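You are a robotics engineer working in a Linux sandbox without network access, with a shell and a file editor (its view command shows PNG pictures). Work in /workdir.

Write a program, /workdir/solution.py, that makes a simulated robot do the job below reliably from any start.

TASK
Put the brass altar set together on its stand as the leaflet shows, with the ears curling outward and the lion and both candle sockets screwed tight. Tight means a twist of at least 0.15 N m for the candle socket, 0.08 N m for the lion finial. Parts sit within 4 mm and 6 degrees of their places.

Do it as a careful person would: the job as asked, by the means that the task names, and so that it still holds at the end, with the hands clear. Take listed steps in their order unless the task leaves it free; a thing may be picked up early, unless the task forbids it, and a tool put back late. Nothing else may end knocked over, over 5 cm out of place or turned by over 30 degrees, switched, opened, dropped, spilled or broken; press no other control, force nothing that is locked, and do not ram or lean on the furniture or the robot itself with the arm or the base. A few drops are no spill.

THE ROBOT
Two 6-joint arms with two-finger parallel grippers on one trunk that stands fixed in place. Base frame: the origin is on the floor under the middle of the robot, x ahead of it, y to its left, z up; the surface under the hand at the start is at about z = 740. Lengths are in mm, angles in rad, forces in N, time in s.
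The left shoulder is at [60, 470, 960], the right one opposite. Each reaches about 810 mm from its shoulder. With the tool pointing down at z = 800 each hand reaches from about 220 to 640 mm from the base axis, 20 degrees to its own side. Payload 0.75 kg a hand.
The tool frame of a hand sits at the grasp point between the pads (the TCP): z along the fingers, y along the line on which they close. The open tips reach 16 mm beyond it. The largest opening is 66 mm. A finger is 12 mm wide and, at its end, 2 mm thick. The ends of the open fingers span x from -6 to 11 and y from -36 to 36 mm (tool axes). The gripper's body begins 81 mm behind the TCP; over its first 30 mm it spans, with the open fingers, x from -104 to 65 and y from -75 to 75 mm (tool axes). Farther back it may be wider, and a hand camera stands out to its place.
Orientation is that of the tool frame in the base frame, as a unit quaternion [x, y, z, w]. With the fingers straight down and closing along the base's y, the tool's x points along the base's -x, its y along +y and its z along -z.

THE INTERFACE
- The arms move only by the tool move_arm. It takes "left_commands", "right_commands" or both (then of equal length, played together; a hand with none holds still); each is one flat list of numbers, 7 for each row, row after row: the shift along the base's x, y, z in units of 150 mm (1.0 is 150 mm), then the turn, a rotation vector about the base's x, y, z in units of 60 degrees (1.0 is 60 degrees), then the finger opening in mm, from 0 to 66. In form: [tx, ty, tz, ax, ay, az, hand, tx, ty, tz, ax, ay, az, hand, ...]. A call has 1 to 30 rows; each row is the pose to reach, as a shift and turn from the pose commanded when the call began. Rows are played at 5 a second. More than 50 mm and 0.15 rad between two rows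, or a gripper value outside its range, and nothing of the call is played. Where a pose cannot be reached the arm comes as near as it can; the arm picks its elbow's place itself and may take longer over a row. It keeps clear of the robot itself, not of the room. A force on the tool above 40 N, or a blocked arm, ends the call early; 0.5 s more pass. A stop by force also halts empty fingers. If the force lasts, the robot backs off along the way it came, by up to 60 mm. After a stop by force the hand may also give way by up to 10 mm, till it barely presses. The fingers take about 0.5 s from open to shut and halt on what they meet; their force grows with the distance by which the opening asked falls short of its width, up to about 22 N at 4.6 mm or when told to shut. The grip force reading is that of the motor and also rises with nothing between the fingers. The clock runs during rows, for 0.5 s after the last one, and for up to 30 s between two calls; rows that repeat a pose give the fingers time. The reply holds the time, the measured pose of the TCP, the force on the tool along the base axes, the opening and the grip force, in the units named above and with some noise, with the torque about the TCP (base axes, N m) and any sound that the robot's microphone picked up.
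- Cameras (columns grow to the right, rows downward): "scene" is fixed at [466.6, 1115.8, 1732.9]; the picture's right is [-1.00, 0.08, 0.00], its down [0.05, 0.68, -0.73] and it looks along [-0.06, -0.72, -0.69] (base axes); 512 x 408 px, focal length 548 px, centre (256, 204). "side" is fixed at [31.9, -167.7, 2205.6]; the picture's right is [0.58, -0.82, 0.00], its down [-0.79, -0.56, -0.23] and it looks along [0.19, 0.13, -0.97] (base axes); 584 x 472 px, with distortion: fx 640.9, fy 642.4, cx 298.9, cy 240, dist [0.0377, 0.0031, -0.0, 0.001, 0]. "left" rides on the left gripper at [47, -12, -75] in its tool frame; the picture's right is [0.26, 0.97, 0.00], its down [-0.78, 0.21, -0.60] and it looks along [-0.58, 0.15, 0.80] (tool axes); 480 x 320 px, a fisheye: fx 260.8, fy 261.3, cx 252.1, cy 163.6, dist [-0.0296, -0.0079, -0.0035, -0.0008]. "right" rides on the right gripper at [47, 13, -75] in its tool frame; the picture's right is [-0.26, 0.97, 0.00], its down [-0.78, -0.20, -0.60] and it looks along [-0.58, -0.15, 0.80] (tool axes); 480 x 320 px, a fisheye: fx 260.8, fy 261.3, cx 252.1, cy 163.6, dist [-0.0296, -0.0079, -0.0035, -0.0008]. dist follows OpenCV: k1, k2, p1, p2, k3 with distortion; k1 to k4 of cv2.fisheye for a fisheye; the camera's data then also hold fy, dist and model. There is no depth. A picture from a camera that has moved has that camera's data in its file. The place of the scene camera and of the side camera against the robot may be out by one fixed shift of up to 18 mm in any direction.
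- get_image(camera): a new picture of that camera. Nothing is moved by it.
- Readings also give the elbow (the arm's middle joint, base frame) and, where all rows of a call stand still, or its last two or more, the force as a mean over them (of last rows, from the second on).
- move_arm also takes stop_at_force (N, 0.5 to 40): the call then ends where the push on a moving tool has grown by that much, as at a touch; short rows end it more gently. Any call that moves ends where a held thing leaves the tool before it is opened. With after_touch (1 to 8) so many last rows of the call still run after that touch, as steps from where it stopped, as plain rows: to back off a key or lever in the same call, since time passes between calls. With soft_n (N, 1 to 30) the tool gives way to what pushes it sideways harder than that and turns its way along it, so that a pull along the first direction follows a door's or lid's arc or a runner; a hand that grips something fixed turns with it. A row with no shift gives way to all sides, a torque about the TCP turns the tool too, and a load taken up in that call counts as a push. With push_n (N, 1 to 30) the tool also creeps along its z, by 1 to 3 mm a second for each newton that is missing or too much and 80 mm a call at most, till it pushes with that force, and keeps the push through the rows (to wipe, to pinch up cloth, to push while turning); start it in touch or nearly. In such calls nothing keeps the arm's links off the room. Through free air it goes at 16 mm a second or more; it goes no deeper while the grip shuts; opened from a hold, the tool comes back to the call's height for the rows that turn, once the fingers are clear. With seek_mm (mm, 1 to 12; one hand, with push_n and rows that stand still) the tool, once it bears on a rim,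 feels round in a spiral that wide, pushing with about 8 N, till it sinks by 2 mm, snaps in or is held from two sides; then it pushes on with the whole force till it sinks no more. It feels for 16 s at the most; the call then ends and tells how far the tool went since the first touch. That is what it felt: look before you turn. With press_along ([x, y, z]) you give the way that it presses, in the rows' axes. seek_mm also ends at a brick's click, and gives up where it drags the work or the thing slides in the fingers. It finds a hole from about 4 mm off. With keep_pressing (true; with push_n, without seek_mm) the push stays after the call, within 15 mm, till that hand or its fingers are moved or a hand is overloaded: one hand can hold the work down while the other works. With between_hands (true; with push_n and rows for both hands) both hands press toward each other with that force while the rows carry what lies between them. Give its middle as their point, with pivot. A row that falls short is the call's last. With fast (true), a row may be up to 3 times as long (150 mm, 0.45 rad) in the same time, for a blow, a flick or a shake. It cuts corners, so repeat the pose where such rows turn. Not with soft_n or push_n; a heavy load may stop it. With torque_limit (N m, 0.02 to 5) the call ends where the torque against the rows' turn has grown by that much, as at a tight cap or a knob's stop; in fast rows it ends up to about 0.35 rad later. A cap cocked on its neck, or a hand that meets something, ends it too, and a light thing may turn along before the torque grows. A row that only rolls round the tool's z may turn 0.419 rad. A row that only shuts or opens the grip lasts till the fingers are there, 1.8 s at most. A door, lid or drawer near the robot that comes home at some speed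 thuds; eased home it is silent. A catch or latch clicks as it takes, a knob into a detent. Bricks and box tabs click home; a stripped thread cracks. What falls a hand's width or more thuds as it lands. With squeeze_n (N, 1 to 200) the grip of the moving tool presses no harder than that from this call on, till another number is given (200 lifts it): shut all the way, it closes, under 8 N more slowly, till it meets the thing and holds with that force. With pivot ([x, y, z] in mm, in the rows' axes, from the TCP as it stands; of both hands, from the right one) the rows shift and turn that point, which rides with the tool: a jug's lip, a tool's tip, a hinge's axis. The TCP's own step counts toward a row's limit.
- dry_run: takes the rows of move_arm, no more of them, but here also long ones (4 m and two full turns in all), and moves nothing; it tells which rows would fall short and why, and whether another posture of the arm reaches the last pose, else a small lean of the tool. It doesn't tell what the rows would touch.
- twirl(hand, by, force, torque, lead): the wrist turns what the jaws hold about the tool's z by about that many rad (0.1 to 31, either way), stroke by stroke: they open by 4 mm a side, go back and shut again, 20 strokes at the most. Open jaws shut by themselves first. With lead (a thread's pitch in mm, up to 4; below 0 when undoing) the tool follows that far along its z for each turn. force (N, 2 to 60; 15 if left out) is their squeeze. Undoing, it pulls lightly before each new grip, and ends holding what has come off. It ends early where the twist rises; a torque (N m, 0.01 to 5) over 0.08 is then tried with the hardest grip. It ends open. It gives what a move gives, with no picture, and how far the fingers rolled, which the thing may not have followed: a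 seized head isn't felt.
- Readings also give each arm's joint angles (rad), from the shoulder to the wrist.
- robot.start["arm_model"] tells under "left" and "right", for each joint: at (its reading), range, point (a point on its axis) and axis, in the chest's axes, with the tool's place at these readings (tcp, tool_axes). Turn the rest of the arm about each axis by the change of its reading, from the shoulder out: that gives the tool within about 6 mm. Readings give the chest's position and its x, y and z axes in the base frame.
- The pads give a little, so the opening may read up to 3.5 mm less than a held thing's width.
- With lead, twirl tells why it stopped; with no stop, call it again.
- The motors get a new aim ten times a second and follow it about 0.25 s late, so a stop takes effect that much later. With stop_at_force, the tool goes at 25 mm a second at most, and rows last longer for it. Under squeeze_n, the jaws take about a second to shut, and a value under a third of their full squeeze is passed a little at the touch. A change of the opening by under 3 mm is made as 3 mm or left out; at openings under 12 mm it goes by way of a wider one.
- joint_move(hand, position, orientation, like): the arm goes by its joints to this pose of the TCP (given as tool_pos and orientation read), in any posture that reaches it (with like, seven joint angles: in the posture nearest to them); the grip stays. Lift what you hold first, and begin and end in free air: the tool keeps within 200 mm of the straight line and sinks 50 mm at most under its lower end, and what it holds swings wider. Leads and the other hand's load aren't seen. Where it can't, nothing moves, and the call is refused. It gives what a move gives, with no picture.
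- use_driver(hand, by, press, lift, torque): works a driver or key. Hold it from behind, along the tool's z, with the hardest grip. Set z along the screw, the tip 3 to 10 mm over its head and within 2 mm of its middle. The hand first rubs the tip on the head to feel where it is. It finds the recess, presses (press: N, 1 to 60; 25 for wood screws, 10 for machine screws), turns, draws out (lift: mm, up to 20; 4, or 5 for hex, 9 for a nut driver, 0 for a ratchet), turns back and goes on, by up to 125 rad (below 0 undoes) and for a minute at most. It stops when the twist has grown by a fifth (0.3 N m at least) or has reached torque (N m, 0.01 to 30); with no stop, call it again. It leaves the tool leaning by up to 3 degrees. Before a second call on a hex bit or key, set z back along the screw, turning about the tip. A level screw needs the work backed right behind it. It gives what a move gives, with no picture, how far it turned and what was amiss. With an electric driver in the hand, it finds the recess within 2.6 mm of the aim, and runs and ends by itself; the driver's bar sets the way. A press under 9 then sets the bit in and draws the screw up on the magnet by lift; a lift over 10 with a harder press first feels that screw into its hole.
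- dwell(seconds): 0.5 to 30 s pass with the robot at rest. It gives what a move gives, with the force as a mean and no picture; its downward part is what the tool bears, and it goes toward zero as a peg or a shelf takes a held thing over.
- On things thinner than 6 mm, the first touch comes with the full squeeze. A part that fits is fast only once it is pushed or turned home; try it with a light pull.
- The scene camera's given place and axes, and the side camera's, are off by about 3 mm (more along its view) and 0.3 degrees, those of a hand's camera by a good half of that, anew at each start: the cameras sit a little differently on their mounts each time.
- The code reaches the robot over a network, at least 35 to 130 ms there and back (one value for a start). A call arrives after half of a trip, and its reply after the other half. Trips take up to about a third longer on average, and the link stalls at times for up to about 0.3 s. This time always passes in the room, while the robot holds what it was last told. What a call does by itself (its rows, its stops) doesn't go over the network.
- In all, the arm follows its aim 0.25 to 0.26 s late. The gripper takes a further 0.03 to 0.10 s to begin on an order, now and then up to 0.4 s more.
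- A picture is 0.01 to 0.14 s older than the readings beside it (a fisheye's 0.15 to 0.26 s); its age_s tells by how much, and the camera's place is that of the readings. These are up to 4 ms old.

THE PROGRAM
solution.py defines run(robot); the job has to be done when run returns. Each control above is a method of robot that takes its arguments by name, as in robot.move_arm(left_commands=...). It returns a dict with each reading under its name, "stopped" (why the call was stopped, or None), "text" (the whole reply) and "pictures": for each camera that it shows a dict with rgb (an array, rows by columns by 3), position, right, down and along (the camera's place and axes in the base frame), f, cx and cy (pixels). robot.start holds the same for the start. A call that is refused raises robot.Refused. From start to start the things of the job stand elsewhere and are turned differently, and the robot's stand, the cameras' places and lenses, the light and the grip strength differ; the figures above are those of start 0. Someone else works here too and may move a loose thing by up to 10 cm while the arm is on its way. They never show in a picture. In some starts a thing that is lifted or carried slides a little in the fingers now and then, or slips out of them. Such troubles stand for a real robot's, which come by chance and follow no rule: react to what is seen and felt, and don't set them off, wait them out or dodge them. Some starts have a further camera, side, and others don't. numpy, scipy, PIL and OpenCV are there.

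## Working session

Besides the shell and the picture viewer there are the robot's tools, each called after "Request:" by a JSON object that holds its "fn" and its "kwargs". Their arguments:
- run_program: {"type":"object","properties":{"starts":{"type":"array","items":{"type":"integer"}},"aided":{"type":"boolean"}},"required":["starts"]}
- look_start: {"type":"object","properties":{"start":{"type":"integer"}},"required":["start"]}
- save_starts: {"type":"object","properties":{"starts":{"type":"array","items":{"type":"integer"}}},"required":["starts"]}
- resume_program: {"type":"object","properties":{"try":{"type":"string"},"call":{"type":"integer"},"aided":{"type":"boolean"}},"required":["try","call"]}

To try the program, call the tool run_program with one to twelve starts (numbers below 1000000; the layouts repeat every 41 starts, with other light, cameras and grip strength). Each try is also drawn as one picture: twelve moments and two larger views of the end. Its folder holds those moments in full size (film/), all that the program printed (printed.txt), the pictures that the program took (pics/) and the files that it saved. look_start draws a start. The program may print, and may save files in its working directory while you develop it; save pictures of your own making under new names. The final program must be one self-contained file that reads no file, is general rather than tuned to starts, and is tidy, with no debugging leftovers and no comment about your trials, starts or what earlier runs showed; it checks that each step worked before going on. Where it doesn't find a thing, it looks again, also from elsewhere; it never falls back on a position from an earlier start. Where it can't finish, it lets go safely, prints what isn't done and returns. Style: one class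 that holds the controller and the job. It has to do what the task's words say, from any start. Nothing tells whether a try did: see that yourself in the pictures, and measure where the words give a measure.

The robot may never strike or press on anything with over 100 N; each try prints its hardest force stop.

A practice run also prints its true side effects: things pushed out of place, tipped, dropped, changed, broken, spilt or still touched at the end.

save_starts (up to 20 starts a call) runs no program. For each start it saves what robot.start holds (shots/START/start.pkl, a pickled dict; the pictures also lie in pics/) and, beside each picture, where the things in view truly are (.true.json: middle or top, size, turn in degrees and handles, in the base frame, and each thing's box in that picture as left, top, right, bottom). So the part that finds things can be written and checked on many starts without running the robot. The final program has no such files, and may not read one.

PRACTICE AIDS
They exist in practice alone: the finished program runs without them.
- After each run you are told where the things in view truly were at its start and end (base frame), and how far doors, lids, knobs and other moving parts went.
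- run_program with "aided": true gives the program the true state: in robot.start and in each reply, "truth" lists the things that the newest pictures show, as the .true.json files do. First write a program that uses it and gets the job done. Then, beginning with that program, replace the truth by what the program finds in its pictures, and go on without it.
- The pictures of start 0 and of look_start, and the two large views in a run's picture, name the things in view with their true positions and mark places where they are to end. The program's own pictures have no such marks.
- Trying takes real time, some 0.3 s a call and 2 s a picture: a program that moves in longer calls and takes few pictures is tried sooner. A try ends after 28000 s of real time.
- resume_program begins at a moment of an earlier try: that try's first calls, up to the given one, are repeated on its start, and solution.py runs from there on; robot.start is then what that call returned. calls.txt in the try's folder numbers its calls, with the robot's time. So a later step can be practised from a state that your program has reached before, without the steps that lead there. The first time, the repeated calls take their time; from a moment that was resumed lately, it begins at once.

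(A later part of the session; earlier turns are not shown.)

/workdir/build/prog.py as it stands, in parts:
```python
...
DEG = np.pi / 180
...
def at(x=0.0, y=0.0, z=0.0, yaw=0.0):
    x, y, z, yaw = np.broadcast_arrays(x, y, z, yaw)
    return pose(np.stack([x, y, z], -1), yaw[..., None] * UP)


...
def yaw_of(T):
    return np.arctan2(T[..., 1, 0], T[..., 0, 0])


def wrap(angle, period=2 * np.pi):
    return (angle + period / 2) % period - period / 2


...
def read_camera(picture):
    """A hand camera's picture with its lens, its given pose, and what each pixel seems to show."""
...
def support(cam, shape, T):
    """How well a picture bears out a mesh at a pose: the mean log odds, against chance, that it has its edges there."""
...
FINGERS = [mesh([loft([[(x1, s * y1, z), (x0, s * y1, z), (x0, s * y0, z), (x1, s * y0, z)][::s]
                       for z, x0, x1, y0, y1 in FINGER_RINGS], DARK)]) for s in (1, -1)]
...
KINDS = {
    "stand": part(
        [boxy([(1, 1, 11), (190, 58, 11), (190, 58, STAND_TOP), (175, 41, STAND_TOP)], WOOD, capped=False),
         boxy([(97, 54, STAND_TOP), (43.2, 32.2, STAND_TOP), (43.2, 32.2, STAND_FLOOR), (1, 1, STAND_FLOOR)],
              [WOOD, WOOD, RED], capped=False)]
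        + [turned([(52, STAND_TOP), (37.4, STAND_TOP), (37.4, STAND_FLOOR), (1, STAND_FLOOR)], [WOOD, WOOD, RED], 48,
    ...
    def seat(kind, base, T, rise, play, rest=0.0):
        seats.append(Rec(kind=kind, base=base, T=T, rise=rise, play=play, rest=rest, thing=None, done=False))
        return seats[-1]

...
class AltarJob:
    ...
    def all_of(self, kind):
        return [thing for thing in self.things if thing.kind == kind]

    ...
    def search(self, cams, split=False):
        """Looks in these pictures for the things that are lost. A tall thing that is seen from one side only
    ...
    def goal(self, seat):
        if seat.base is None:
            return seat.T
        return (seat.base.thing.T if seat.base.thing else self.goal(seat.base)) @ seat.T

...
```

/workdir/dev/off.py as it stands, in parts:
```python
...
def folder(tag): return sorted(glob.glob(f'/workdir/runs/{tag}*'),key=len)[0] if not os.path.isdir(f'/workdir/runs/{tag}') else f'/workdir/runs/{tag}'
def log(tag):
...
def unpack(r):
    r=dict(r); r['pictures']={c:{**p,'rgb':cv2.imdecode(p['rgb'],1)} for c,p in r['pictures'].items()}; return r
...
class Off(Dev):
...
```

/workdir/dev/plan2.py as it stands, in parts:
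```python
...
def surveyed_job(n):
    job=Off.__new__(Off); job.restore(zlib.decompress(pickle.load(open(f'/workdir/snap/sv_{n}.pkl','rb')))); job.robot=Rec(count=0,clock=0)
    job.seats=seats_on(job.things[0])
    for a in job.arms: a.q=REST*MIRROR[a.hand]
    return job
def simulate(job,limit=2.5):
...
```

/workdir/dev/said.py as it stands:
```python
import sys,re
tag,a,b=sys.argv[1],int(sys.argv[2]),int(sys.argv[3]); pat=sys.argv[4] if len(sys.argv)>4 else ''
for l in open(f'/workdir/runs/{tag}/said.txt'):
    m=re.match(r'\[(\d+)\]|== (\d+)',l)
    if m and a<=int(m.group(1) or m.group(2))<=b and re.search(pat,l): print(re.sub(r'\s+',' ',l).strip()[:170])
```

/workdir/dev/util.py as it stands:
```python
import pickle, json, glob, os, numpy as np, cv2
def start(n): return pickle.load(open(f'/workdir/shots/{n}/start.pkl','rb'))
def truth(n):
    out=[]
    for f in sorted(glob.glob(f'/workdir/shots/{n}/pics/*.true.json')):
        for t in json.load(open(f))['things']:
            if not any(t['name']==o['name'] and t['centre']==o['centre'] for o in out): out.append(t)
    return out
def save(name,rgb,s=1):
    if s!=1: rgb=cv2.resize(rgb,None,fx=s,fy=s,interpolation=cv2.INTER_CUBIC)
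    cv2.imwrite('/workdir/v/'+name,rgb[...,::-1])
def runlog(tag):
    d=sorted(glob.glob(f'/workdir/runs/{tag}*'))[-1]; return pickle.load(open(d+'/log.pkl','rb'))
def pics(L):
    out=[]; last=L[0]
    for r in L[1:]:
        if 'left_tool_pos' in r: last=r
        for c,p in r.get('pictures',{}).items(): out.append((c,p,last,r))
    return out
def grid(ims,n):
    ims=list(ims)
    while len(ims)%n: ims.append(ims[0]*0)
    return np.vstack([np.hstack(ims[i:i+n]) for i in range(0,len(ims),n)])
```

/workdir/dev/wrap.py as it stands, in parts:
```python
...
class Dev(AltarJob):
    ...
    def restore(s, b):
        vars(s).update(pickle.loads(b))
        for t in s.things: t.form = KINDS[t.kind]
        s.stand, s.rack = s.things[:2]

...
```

```bash
cd /workdir/dev; export OMP_NUM_THREADS=1; python - <<'E'
from off import *
for s in (0,2,3,11,13,15,19,21):
    tag=f'024_start{s}'; L=open(folder(tag)+'/said.txt').read().split('\n')
    i=next(k for k,l in enumerate(L) if ' screw ' in l); n=int(L[i][1:].split(']')[0])
    job=Off.__new__(Off); job.restore(zlib.decompress(open(f'{folder(tag)}/state_{n}.z','rb').read()))
    y=yaw_of(job.all_of('lion')[0].T)/DEG; tot=0; vis=0; out=[]
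    for l in L[i:]:
        if '] stroke ' in l or '] tight ' in l:
            yy=float(re.search(r'yaw (\S+)',l)[1]); t=float(re.search(r'total (\S+)',l)[1]); z=float(re.search(r'\s(\S+)\s*\]',l.split('off')[1])[1])
            d=(t-tot)+wrap(y-yy-(t-tot),360); vis+=d; out.append(f'{t-tot:.0f}/{d:.0f}'); y,tot=yy,t
            if 'tight' in l: break
    print(s,'tool',tot,'seen',round(vis),' '.join(out[-9:]))
E
```

```text
0 tool 2226.0 seen 2167 315/313 229/226 320/316 225/225 320/315 224/223 318/314 20/2 20/3
2 tool 2207.0 seen 2164 325/323 229/226 315/314 230/226 315/313 230/227 314/314 229/222 20/-1
3 tool 2224.0 seen 2168 225/226 320/315 225/224 319/314 225/227 320/316 225/222 20/5 20/0
11 tool 2230.0 seen 2165 180/179 184/181 180/178 185/181 182/178 185/184 185/178 61/55 20/-2
13 tool 2181.0 seen 2164 69/68 135/130 159/163 70/68 134/129 129/143 104/110 149/139 20/1
15 tool 2057.0 seen 2162 109/118 45/29 109/132 80/84 20/9 93/92 50/44 32/50 20/21
19 tool 2219.0 seen 2166 315/313 230/224 315/314 230/226 320/315 224/224 320/315 20/15 20/0
21 tool 2252.0 seen 2165 138/134 50/47 134/133 49/46 61/59 52/48 73/70 60/57 20/-1
```

```bash
cd /workdir; ls v | head -50; ls runs/007_start0/pics 2>/dev/null | head -60 | tr '\n' ' '
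```

```text
a.png
b.png
mask.png
side0.png
side1.png
side2.png
side3.png
000_left.json 000_left.png 000_right.json 000_right.png 000_scene.json 000_scene.png 000_side.json 000_side.png 007_left.json 007_left.png 011_left.json 011_left.png 017_left.json 017_left.png 022_left.json 022_left.png 028_left.json 028_left.png 034_left.json 034_left.png 040_left.json 040_left.png 046_left.json 046_left.png 051_left.json 051_left.png 057_left.json 057_left.png 061_left.json 061_left.png 067_left.json 067_left.png 072_left.json 072_left.png 078_left.json 078_left.png 083_left.json 083_left.png 089_left.json 089_left.png 093_left.json 093_left.png 098_left.json 098_left.png 104_left.json 104_left.png 109_left.json 109_left.png 115_left.json 115_left.png 120_left.json 120_left.png 128_right.json 128_right.png 133_right.json 133_right.png 137_right.json 137_right.png 142_right.json 142_right.png 3:- leaflet order: stand, burner, 2 ears, lid, lion(screw on lid's stud), 2 feet, balusters, wax catchers, sleeves, sockets(screw), candles. All lie upright except LION (on its side). Ears+candles sta
```

```bash
cd /workdir/dev; export OMP_NUM_THREADS=1; python - <<'E'
from off import *
import glob
from PIL import Image
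# pictures with most white paper
fs=glob.glob('/workdir/runs/00[1-9]*/pics/*t.png')+glob.glob('/workdir/runs/024_start[18]/pics/*t.png')
sc=[]
for f in fs:
    im=np.array(Image.open(f).convert('RGB')).astype(int)
    w=(im.min(2)>170)&(np.ptp(im,axis=2)<25)&(im[...,0]>=im[...,2])
    g=cv2.Laplacian(im[...,1].astype(np.float32),-1)
    sc.append(((cv2.dilate(w.astype(np.uint8),np.ones((7,7)))*(abs(g)>25)).sum(),f))
sc.sort(reverse=True); print(sc[:6])
save('a.png',grid([np.array(Image.open(f).convert('RGB')) for _,f in sc[:6]],3))
E
```

```text
[(np.uint64(15586), '/workdir/runs/006_start0/pics/018_right.png'), (np.uint64(14334), '/workdir/runs/006_start0/pics/015_right.png'), (np.uint64(12642), '/workdir/runs/006_start0/pics/011_right.png'), (np.uint64(10973), '/workdir/runs/024_start1/pics/105_right.png'), (np.uint64(10967), '/workdir/runs/005_start0/pics/010_right.png'), (np.uint64(10380), '/workdir/runs/005_start0/pics/008_right.png')]
```

```bash
cd /workdir/dev; python - <<'E'
from util import *
from PIL import Image
import numpy as np, cv2
ims=[cv2.resize(np.array(Image.open(f'/workdir/runs/006_start0/pics/{n}_right.png').convert('RGB')),None,fx=1.6,fy=1.6,interpolation=cv2.INTER_CUBIC) for n in ('018','015')]
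save('a.png',grid(ims,2))
E
```

```text
(no output)
```

View /workdir/v/a.png

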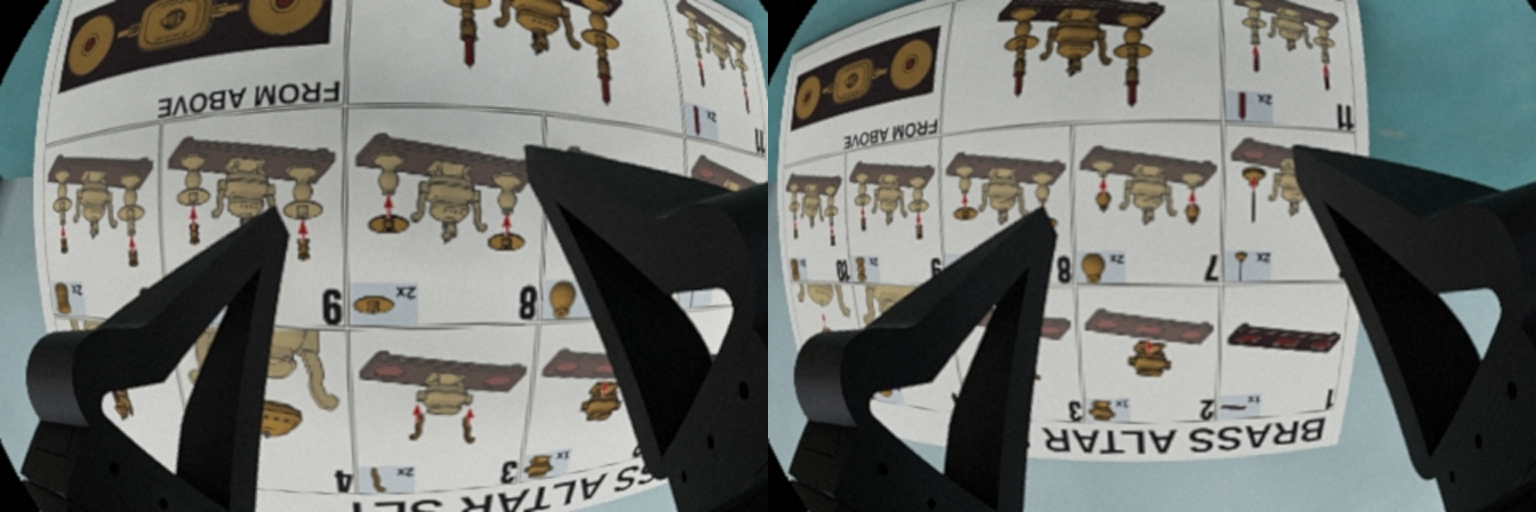

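```bash
cd /workdir/dev; ls ../runs/006_start0/pics/*.png ../runs/005_start0/pics/*.png | xargs -n1 basename | tr '\n' ' '; python - <<'E'
from util import *
from PIL import Image
import numpy as np, cv2
def crop(f,x0,y0,x1,y1,s):
    im=np.array(Image.open(f).convert('RGB'))[y0:y1,x0:x1][::-1,::-1]
    return cv2.resize(im,(400,400),interpolation=cv2.INTER_CUBIC)
R='/workdir/runs/006_start0/pics/'
ims=[crop(R+'015_right.png',165,5,220,60,8),crop(R+'018_right.png',75,0,135,45,8),crop(R+'018_right.png',50,215,110,275,8)]
ims.append(cv2.resize(np.array(Image.open(R+'011_right.png').convert('RGB'))[::-1,::-1],(600,400),interpolation=cv2.INTER_CUBIC))
save('a.png',np.concatenate(ims,1))
E
```

```text
000_left.png 000_right.png 000_scene.png 000_side.png 003_right.png 005_right.png 008_right.png 010_right.png 000_left.png 000_right.png 000_scene.png 000_side.png 004_right.png 008_right.png 011_right.png 015_right.png 018_right.png 022_right.png 025_right.png 028_right.png 032_right.png 
```

View /workdir/v/a.png

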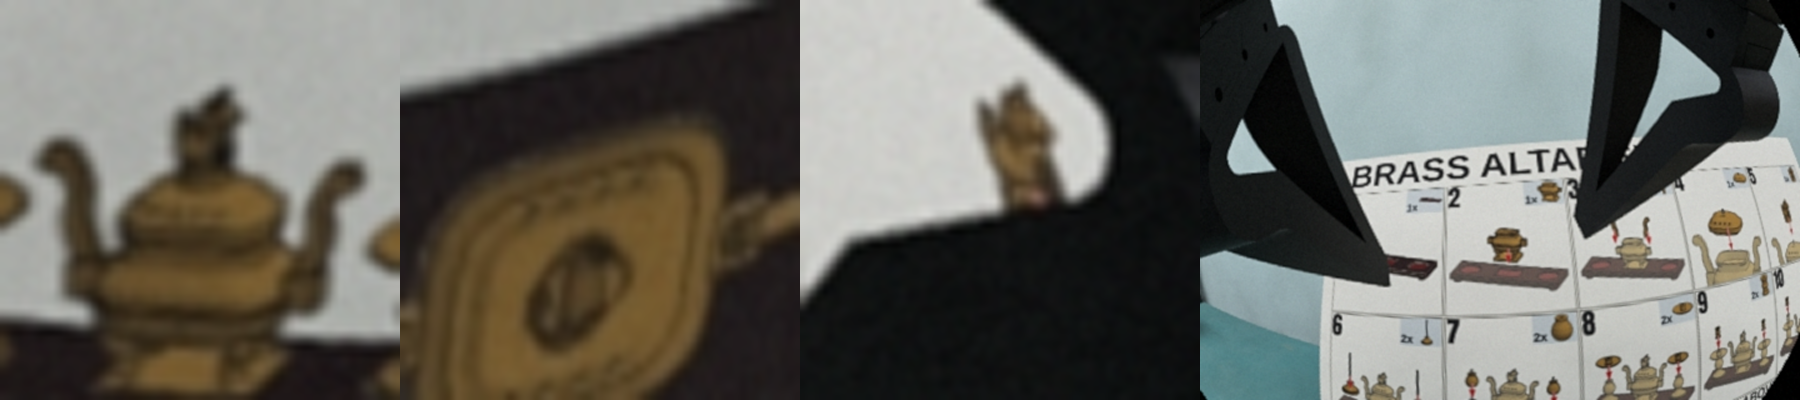

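```bash
cd /workdir/dev; cat plan2.py; grep -n "def " ../src/a_geom.py | tr '\n' ' '
```

```text
"""Plans all steps on real surveys (no motion)."""
from off import *
def surveyed_job(n):
    job=Off.__new__(Off); job.restore(zlib.decompress(pickle.load(open(f'/workdir/snap/sv_{n}.pkl','rb')))); job.robot=Rec(count=0,clock=0)
    job.seats=seats_on(job.things[0])
    for a in job.arms: a.q=REST*MIRROR[a.hand]
    return job
def simulate(job,limit=2.5):
    out=''; tries=0; slow=0
    while not all(s.done for s in job.seats):
        t0=time.process_time()
        kind=next(s.kind for s in job.seats if not s.done); seats=[s for s in job.seats if s.kind==kind and not s.done]
        held=next((a.held for a in job.arms if a.held),None)
        early=job.hemmed_in() if kind in('burner','foot') and not held and tries<4 else None
        t,leg=early or job.next_leg(seats); h=leg.hold if hasattr(leg,'hold') else None
        slow=max(slow,time.process_time()-t0)
        if leg.cost==np.inf: out+=f' {t.kind}:NONE'; tries=9
        else:
            pitch=lean_of(h.T@DOWN)/DEG*np.sign(-h.T[2,0]+1e-9); tag='E'+'>'*hasattr(leg,'slide') if early else '~' if hasattr(leg,'swap') else '>' if hasattr(leg,'slide') else '*' if leg.seat.base is None else ''
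            if tag=='*' and lean_of(leg.seat.T)>0.2: tag='*L'
            if tag=='>': tag+=f'{length(leg.slide[1][:3,3]-t.T[:3,3]):.0f}'
            if leg.cost>limit or tag: out+=f' {t.kind[:3]}{tag}:{leg.arm.hand[0]}{pitch:.0f}/w{h.width:.0f}={leg.cost:.1f}'
        tries+=1
        for a in job.arms: a.held=None
        if hasattr(leg,'swap') and tries<5:
            o=job.other(leg.arm); o.held,o.hold,t.holder,t.T=t,leg.swap[1],o,inverse(leg.swap[1].T); continue
        if hasattr(leg,'slide') and tries<5:
            t.T=leg.slide[1]; continue
        seat=leg.seat if tries<5 else seats[0]
        t.T,t.holder=job.goal(seat),None
        if seat.base is not None:
            t.seat,seat.thing,seat.done=seat,t,True; tries=0
            if t.form.thread:
                try:
                    arm,h,y=job.best_stroke(seat); span=(y[0]-y[-1])/DEG
                    if span<200: out+=f' [{kind[:3]} {arm.hand[0]}{lean_of(h.T@DOWN)/DEG:.0f}:{span:.0f}]'
                except RuntimeError: out+=f' [{kind} NONE]'
    return out+f' (slowest {slow:.0f}s)'
if __name__=='__main__':
  for n in map(int,sys.argv[1:]):
    t=time.time(); print(n,simulate(surveyed_job(n)),f'{time.time()-t:.0f}s',flush=True)
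26:def length(v): 30:def unit(v): 34:def cross(a, b): 39:def pose(shift=(0, 0, 0), turn=(0, 0, 0)): 48:def at(x=0.0, y=0.0, z=0.0, yaw=0.0): 53:def nudge(twist): 57:def twist_of(T): 62:def inverse(T): 70:def carry(T, points): 76:def about(frame, move): 81:def between(A, B, share): 88:def adjoint(T): 96:def righted(T): 102:def lean_of(T): 106:def yaw_of(T): 110:def wrap(angle, period=2 * np.pi): 114:def ramp(value, least, easy): 120:def raised(T, height, back=0.0): 125:def spread(turn, shift): 130:def project(cam, X): 144:def loft(rings, stuff, place=np.eye(4), capped=True): 152:def circle(r, z, n=36): 157:def oblong(a, b, z, corner=None): 165:def turned(profile, stuff=BRASS, n=36, place=np.eye(4), capped=True): 169:def boxy(rings, stuff=BRASS, place=np.eye(4), capped=True): 173:def blob(centre, radii, lean=0.0): 178:def mesh(pieces): 199:def first_hit(bodies, dirs): 226:def edge_points(m, T, step): 
```

```bash
cd /workdir/dev; export OMP_NUM_THREADS=1; cat > lionyaw.py <<'E'
from plan2 import *
import plan2
def only_lion(n,restrict):
    job=surveyed_job(n)
    for s in job.seats:
        if s.kind in('burner','ear','lid'):
            t=next(t for t in job.all_of(s.kind) if not t.seat); t.T=job.goal(s); t.seat,s.thing,s.done=s,t,True
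    job.seats=[s for s in job.seats if s.kind in('burner','ear','lid','lion')]
    if restrict:
        o=job.turns_at
        job.turns_at=lambda seat,thing: at(yaw=np.array([5,185])*DEG) if thing.kind=='lion' and seat.base else o(seat,thing)
    return re.sub(r'\[.*','',simulate(job,0))
for n in map(int,sys.argv[1:]): print(n,only_lion(n,0),' || ',only_lion(n,1),flush=True)
E
(python lionyaw.py 0 1 2 3 4 5 6 7 8 9 10 > /tmp/l1.txt 2>&1 & python lionyaw.py 11 12 13 14 15 16 17 18 19 20 21 > /tmp/l2.txt 2>&1; wait); cat /tmp/l1.txt /tmp/l2.txt | sed 's/lio//g'
```

```text
0  :l-75/w28=4.1 (slowest 4s)  ||   *L:l90/w28=6.4 :l-50/w28=1.5 (slowest 3s)
1  :l-75/w28=5.9   ||   *L:r110/w28=6.0 :l-60/w28=1.4 
2  :l-75/w28=3.5 (slowest 0s)  ||   :l-60/w28=3.6 (slowest 0s)
3  :l-75/w28=3.7 (slowest 0s)  ||   *L:l75/w28=5.3 :l-60/w28=1.4 (slowest 3s)
4  :l-75/w28=4.1   ||   :l-50/w28=4.4 
5  :r-75/w28=4.2   ||   *L:r75/w28=5.8 :r-60/w28=1.6 
6  ~:r-90/w28=5.7 :l-15/w26=0.2 (slowest 3s)  ||   ~:r-90/w28=5.7 :l-15/w26=0.2 (slowest 3s)
7  :l-60/w28=3.5 (slowest 0s)  ||   :l-60/w28=3.5 (slowest 0s)
8  n:NONE   ||   n:NONE 
9  *L:l90/w28=5.6 :l-50/w28=1.5   ||   *L:l90/w28=5.7 :l-60/w28=1.6 
10  >34:r106/w44=8.7 :r-60/w28=3.7 (slowest 4s)  ||   >36:r106/w44=11.5 ~:r110/w28=7.9 :l15/w26=0.2 (slowest 4s)
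11  :l-60/w28=1.6 (slowest 0s)  ||   :l-60/w28=1.8 (slowest 0s)
12  :l-60/w28=1.8 (slowest 0s)  ||   :l-60/w28=1.8 (slowest 0s)
13  :l-75/w28=3.8   ||   *L:l-90/w28=6.0 :l-60/w28=1.5 
14  n:NONE   ||   n:NONE 
15  :l-60/w28=1.6   ||   :l-60/w28=1.6 
16  :l-75/w28=5.1   ||   *L:l75/w28=5.2 :l-60/w28=1.6 
17  >143:r101/w48=5.8 :l-60/w28=1.5   ||   >143:r101/w48=5.7 :l-60/w28=1.5 
18  :r-75/w28=3.9   ||   :l-60/w28=4.2 
19  :l-75/w28=3.4 (slowest 0s)  ||   :l-60/w28=3.9 (slowest 0s)
20  n:NONE   ||   n:NONE 
21  :r-60/w28=1.7   ||   :r-60/w28=1.7 
```

```bash
cd /workdir/dev; export OMP_NUM_THREADS=1; python said.py 024_start2 38 100 | head -24; python - <<'E'
from off import *
def stats(tag,lo,hi,kinds,step=1):
    calls,seen=log(tag); out={k:[] for k in kinds}
    for n in [n for n in sorted(seen) if lo<=n<=hi][::step]:
        hand,T,F,th=seen[n]; cam=read_camera(list(unpack(calls[n][2])['pictures'].values())[0]); cam.T=np.eye(4)
        for i,(k,b,a,fit,held) in enumerate(th):
            if k in kinds and fit is not None and not held:
                cam.bodies=list(zip(FINGERS*2,F))+[(KINDS[x[0]].mesh,x[2]) for j,x in enumerate(th) if j!=i]
                out[k].append((n,fit,support(cam,KINDS[k].mesh,a)))
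    return {k:np.array(v) for k,v in out.items()}
s=stats('024_start1',64,125,['stand'])['stand']; print(' '.join(f'{n:.0f}:{f:.2f}/{p:.2f}' for n,f,p in s))
for t in (2,8,13,21):
    r=stats(f'024_start{t}',40,2000,['stand'],2)['stand']; print(t,len(r),'fit',np.percentile(r[:,1],[0,2,10,50]),'support',np.percentile(r[:,2],[0,2,10,50]),'sum',np.percentile(r[:,1]+r[:,2],[0,2,10,50]))
E
```

```text
== 38 t=65 cpu=32 burner
[38] leg burner left cost 0.07 pitch 0.0 width 56
[41] near burner 0.73 0.88 moved [ 0.03 0. -0.05 0.03 0.24 0.01]
[43] at 0.71 off [ 0.07 0.09 0.34 -0.23 -0.53 -0.26]
[44] gap 56.4 of 56 moved [-0.32 0.51 -0.08]
[46] held 0.69 in hand [-0.02 0.15 0.36 0.13 -0.22 -0.97] gap 55.5
[47] stopped: stopped in row 5 (left hand): the held thing left the tool; the commanded pose is now the
[48] SETBACK the burner slipped out of the fingers
== 49 t=115 cpu=35 burner
[66] found burner [473.65 500.54 740.03] lean 0
== 66 t=169 cpu=39 burner
[66] leg burner left cost 0.07 pitch 0.0 width 56
[70] near burner 0.71 0.86 moved [ 0.05 0. 0.03 -0.18 0.48 0.02]
[72] at 0.69 off [ 0.15 0.35 -0.34 0.65 -0.19 -0.52]
[73] gap 56.1 of 56 moved [-0.46 0.08 -0.01]
[75] held 0.67 in hand [-0.27 0.33 -0.18 -1.07 -0.65 -1.01] gap 55.5
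[82] view 0.6 0.25 292.0 cos 0.24 changed [-0.09 -0.4 -0.54]
[84] hover [-0.89 1.12 1.57] lean 0.4
[86] lowered off [-0.19 -3. -0.17 1.48 1.19 4.8 ] F [ 0.06 -0.88 4.14] proof 0.55
[93] view 0.59 0.3 273.0 cos 0.41 changed [-0.23 0.54 -0.3 ]
[95] hover [-1.12 3.05 0.56] lean 0.5
[97] hover [-1.5 1.53 2.05] lean 0.3
[99] hover [0.47 0.88 1.76] lean 0.1
66:0.68/0.74 73:0.68/0.52 77:-0.01/-0.06 80:-0.06/-0.08 82:-0.06/-0.07 84:-0.01/-0.10 86:-0.01/-0.09 88:-0.02/-0.07 91:-0.06/-0.06 94:-0.06/-0.13 96:0.01/-0.11 98:-0.01/-0.06 100:-0.02/-0.09 103:0.02/-0.04 106:0.02/-0.08 108:0.04/-0.07 110:-0.01/-0.07 112:-0.01/-0.06 115:-0.05/-0.05 118:-0.05/-0.09 120:-0.01/-0.13 122:-0.01/-0.06
2 96 fit [0.13 0.15 0.32 0.58] support [0.13 0.37 0.6  0.89] sum [0.34 0.56 0.92 1.47]
8 63 fit [0.   0.06 0.09 0.59] support [0.   0.   0.08 0.78] sum [0.39 0.5  0.69 1.22]
13 103 fit [0.08 0.19 0.31 0.43] support [0.33 0.34 0.54 0.88] sum [0.42 0.63 0.88 1.28]
21 95 fit [0.08 0.12 0.28 0.55] support [0.   0.37 0.52 0.84] sum [0.5  0.67 0.81 1.33]
```

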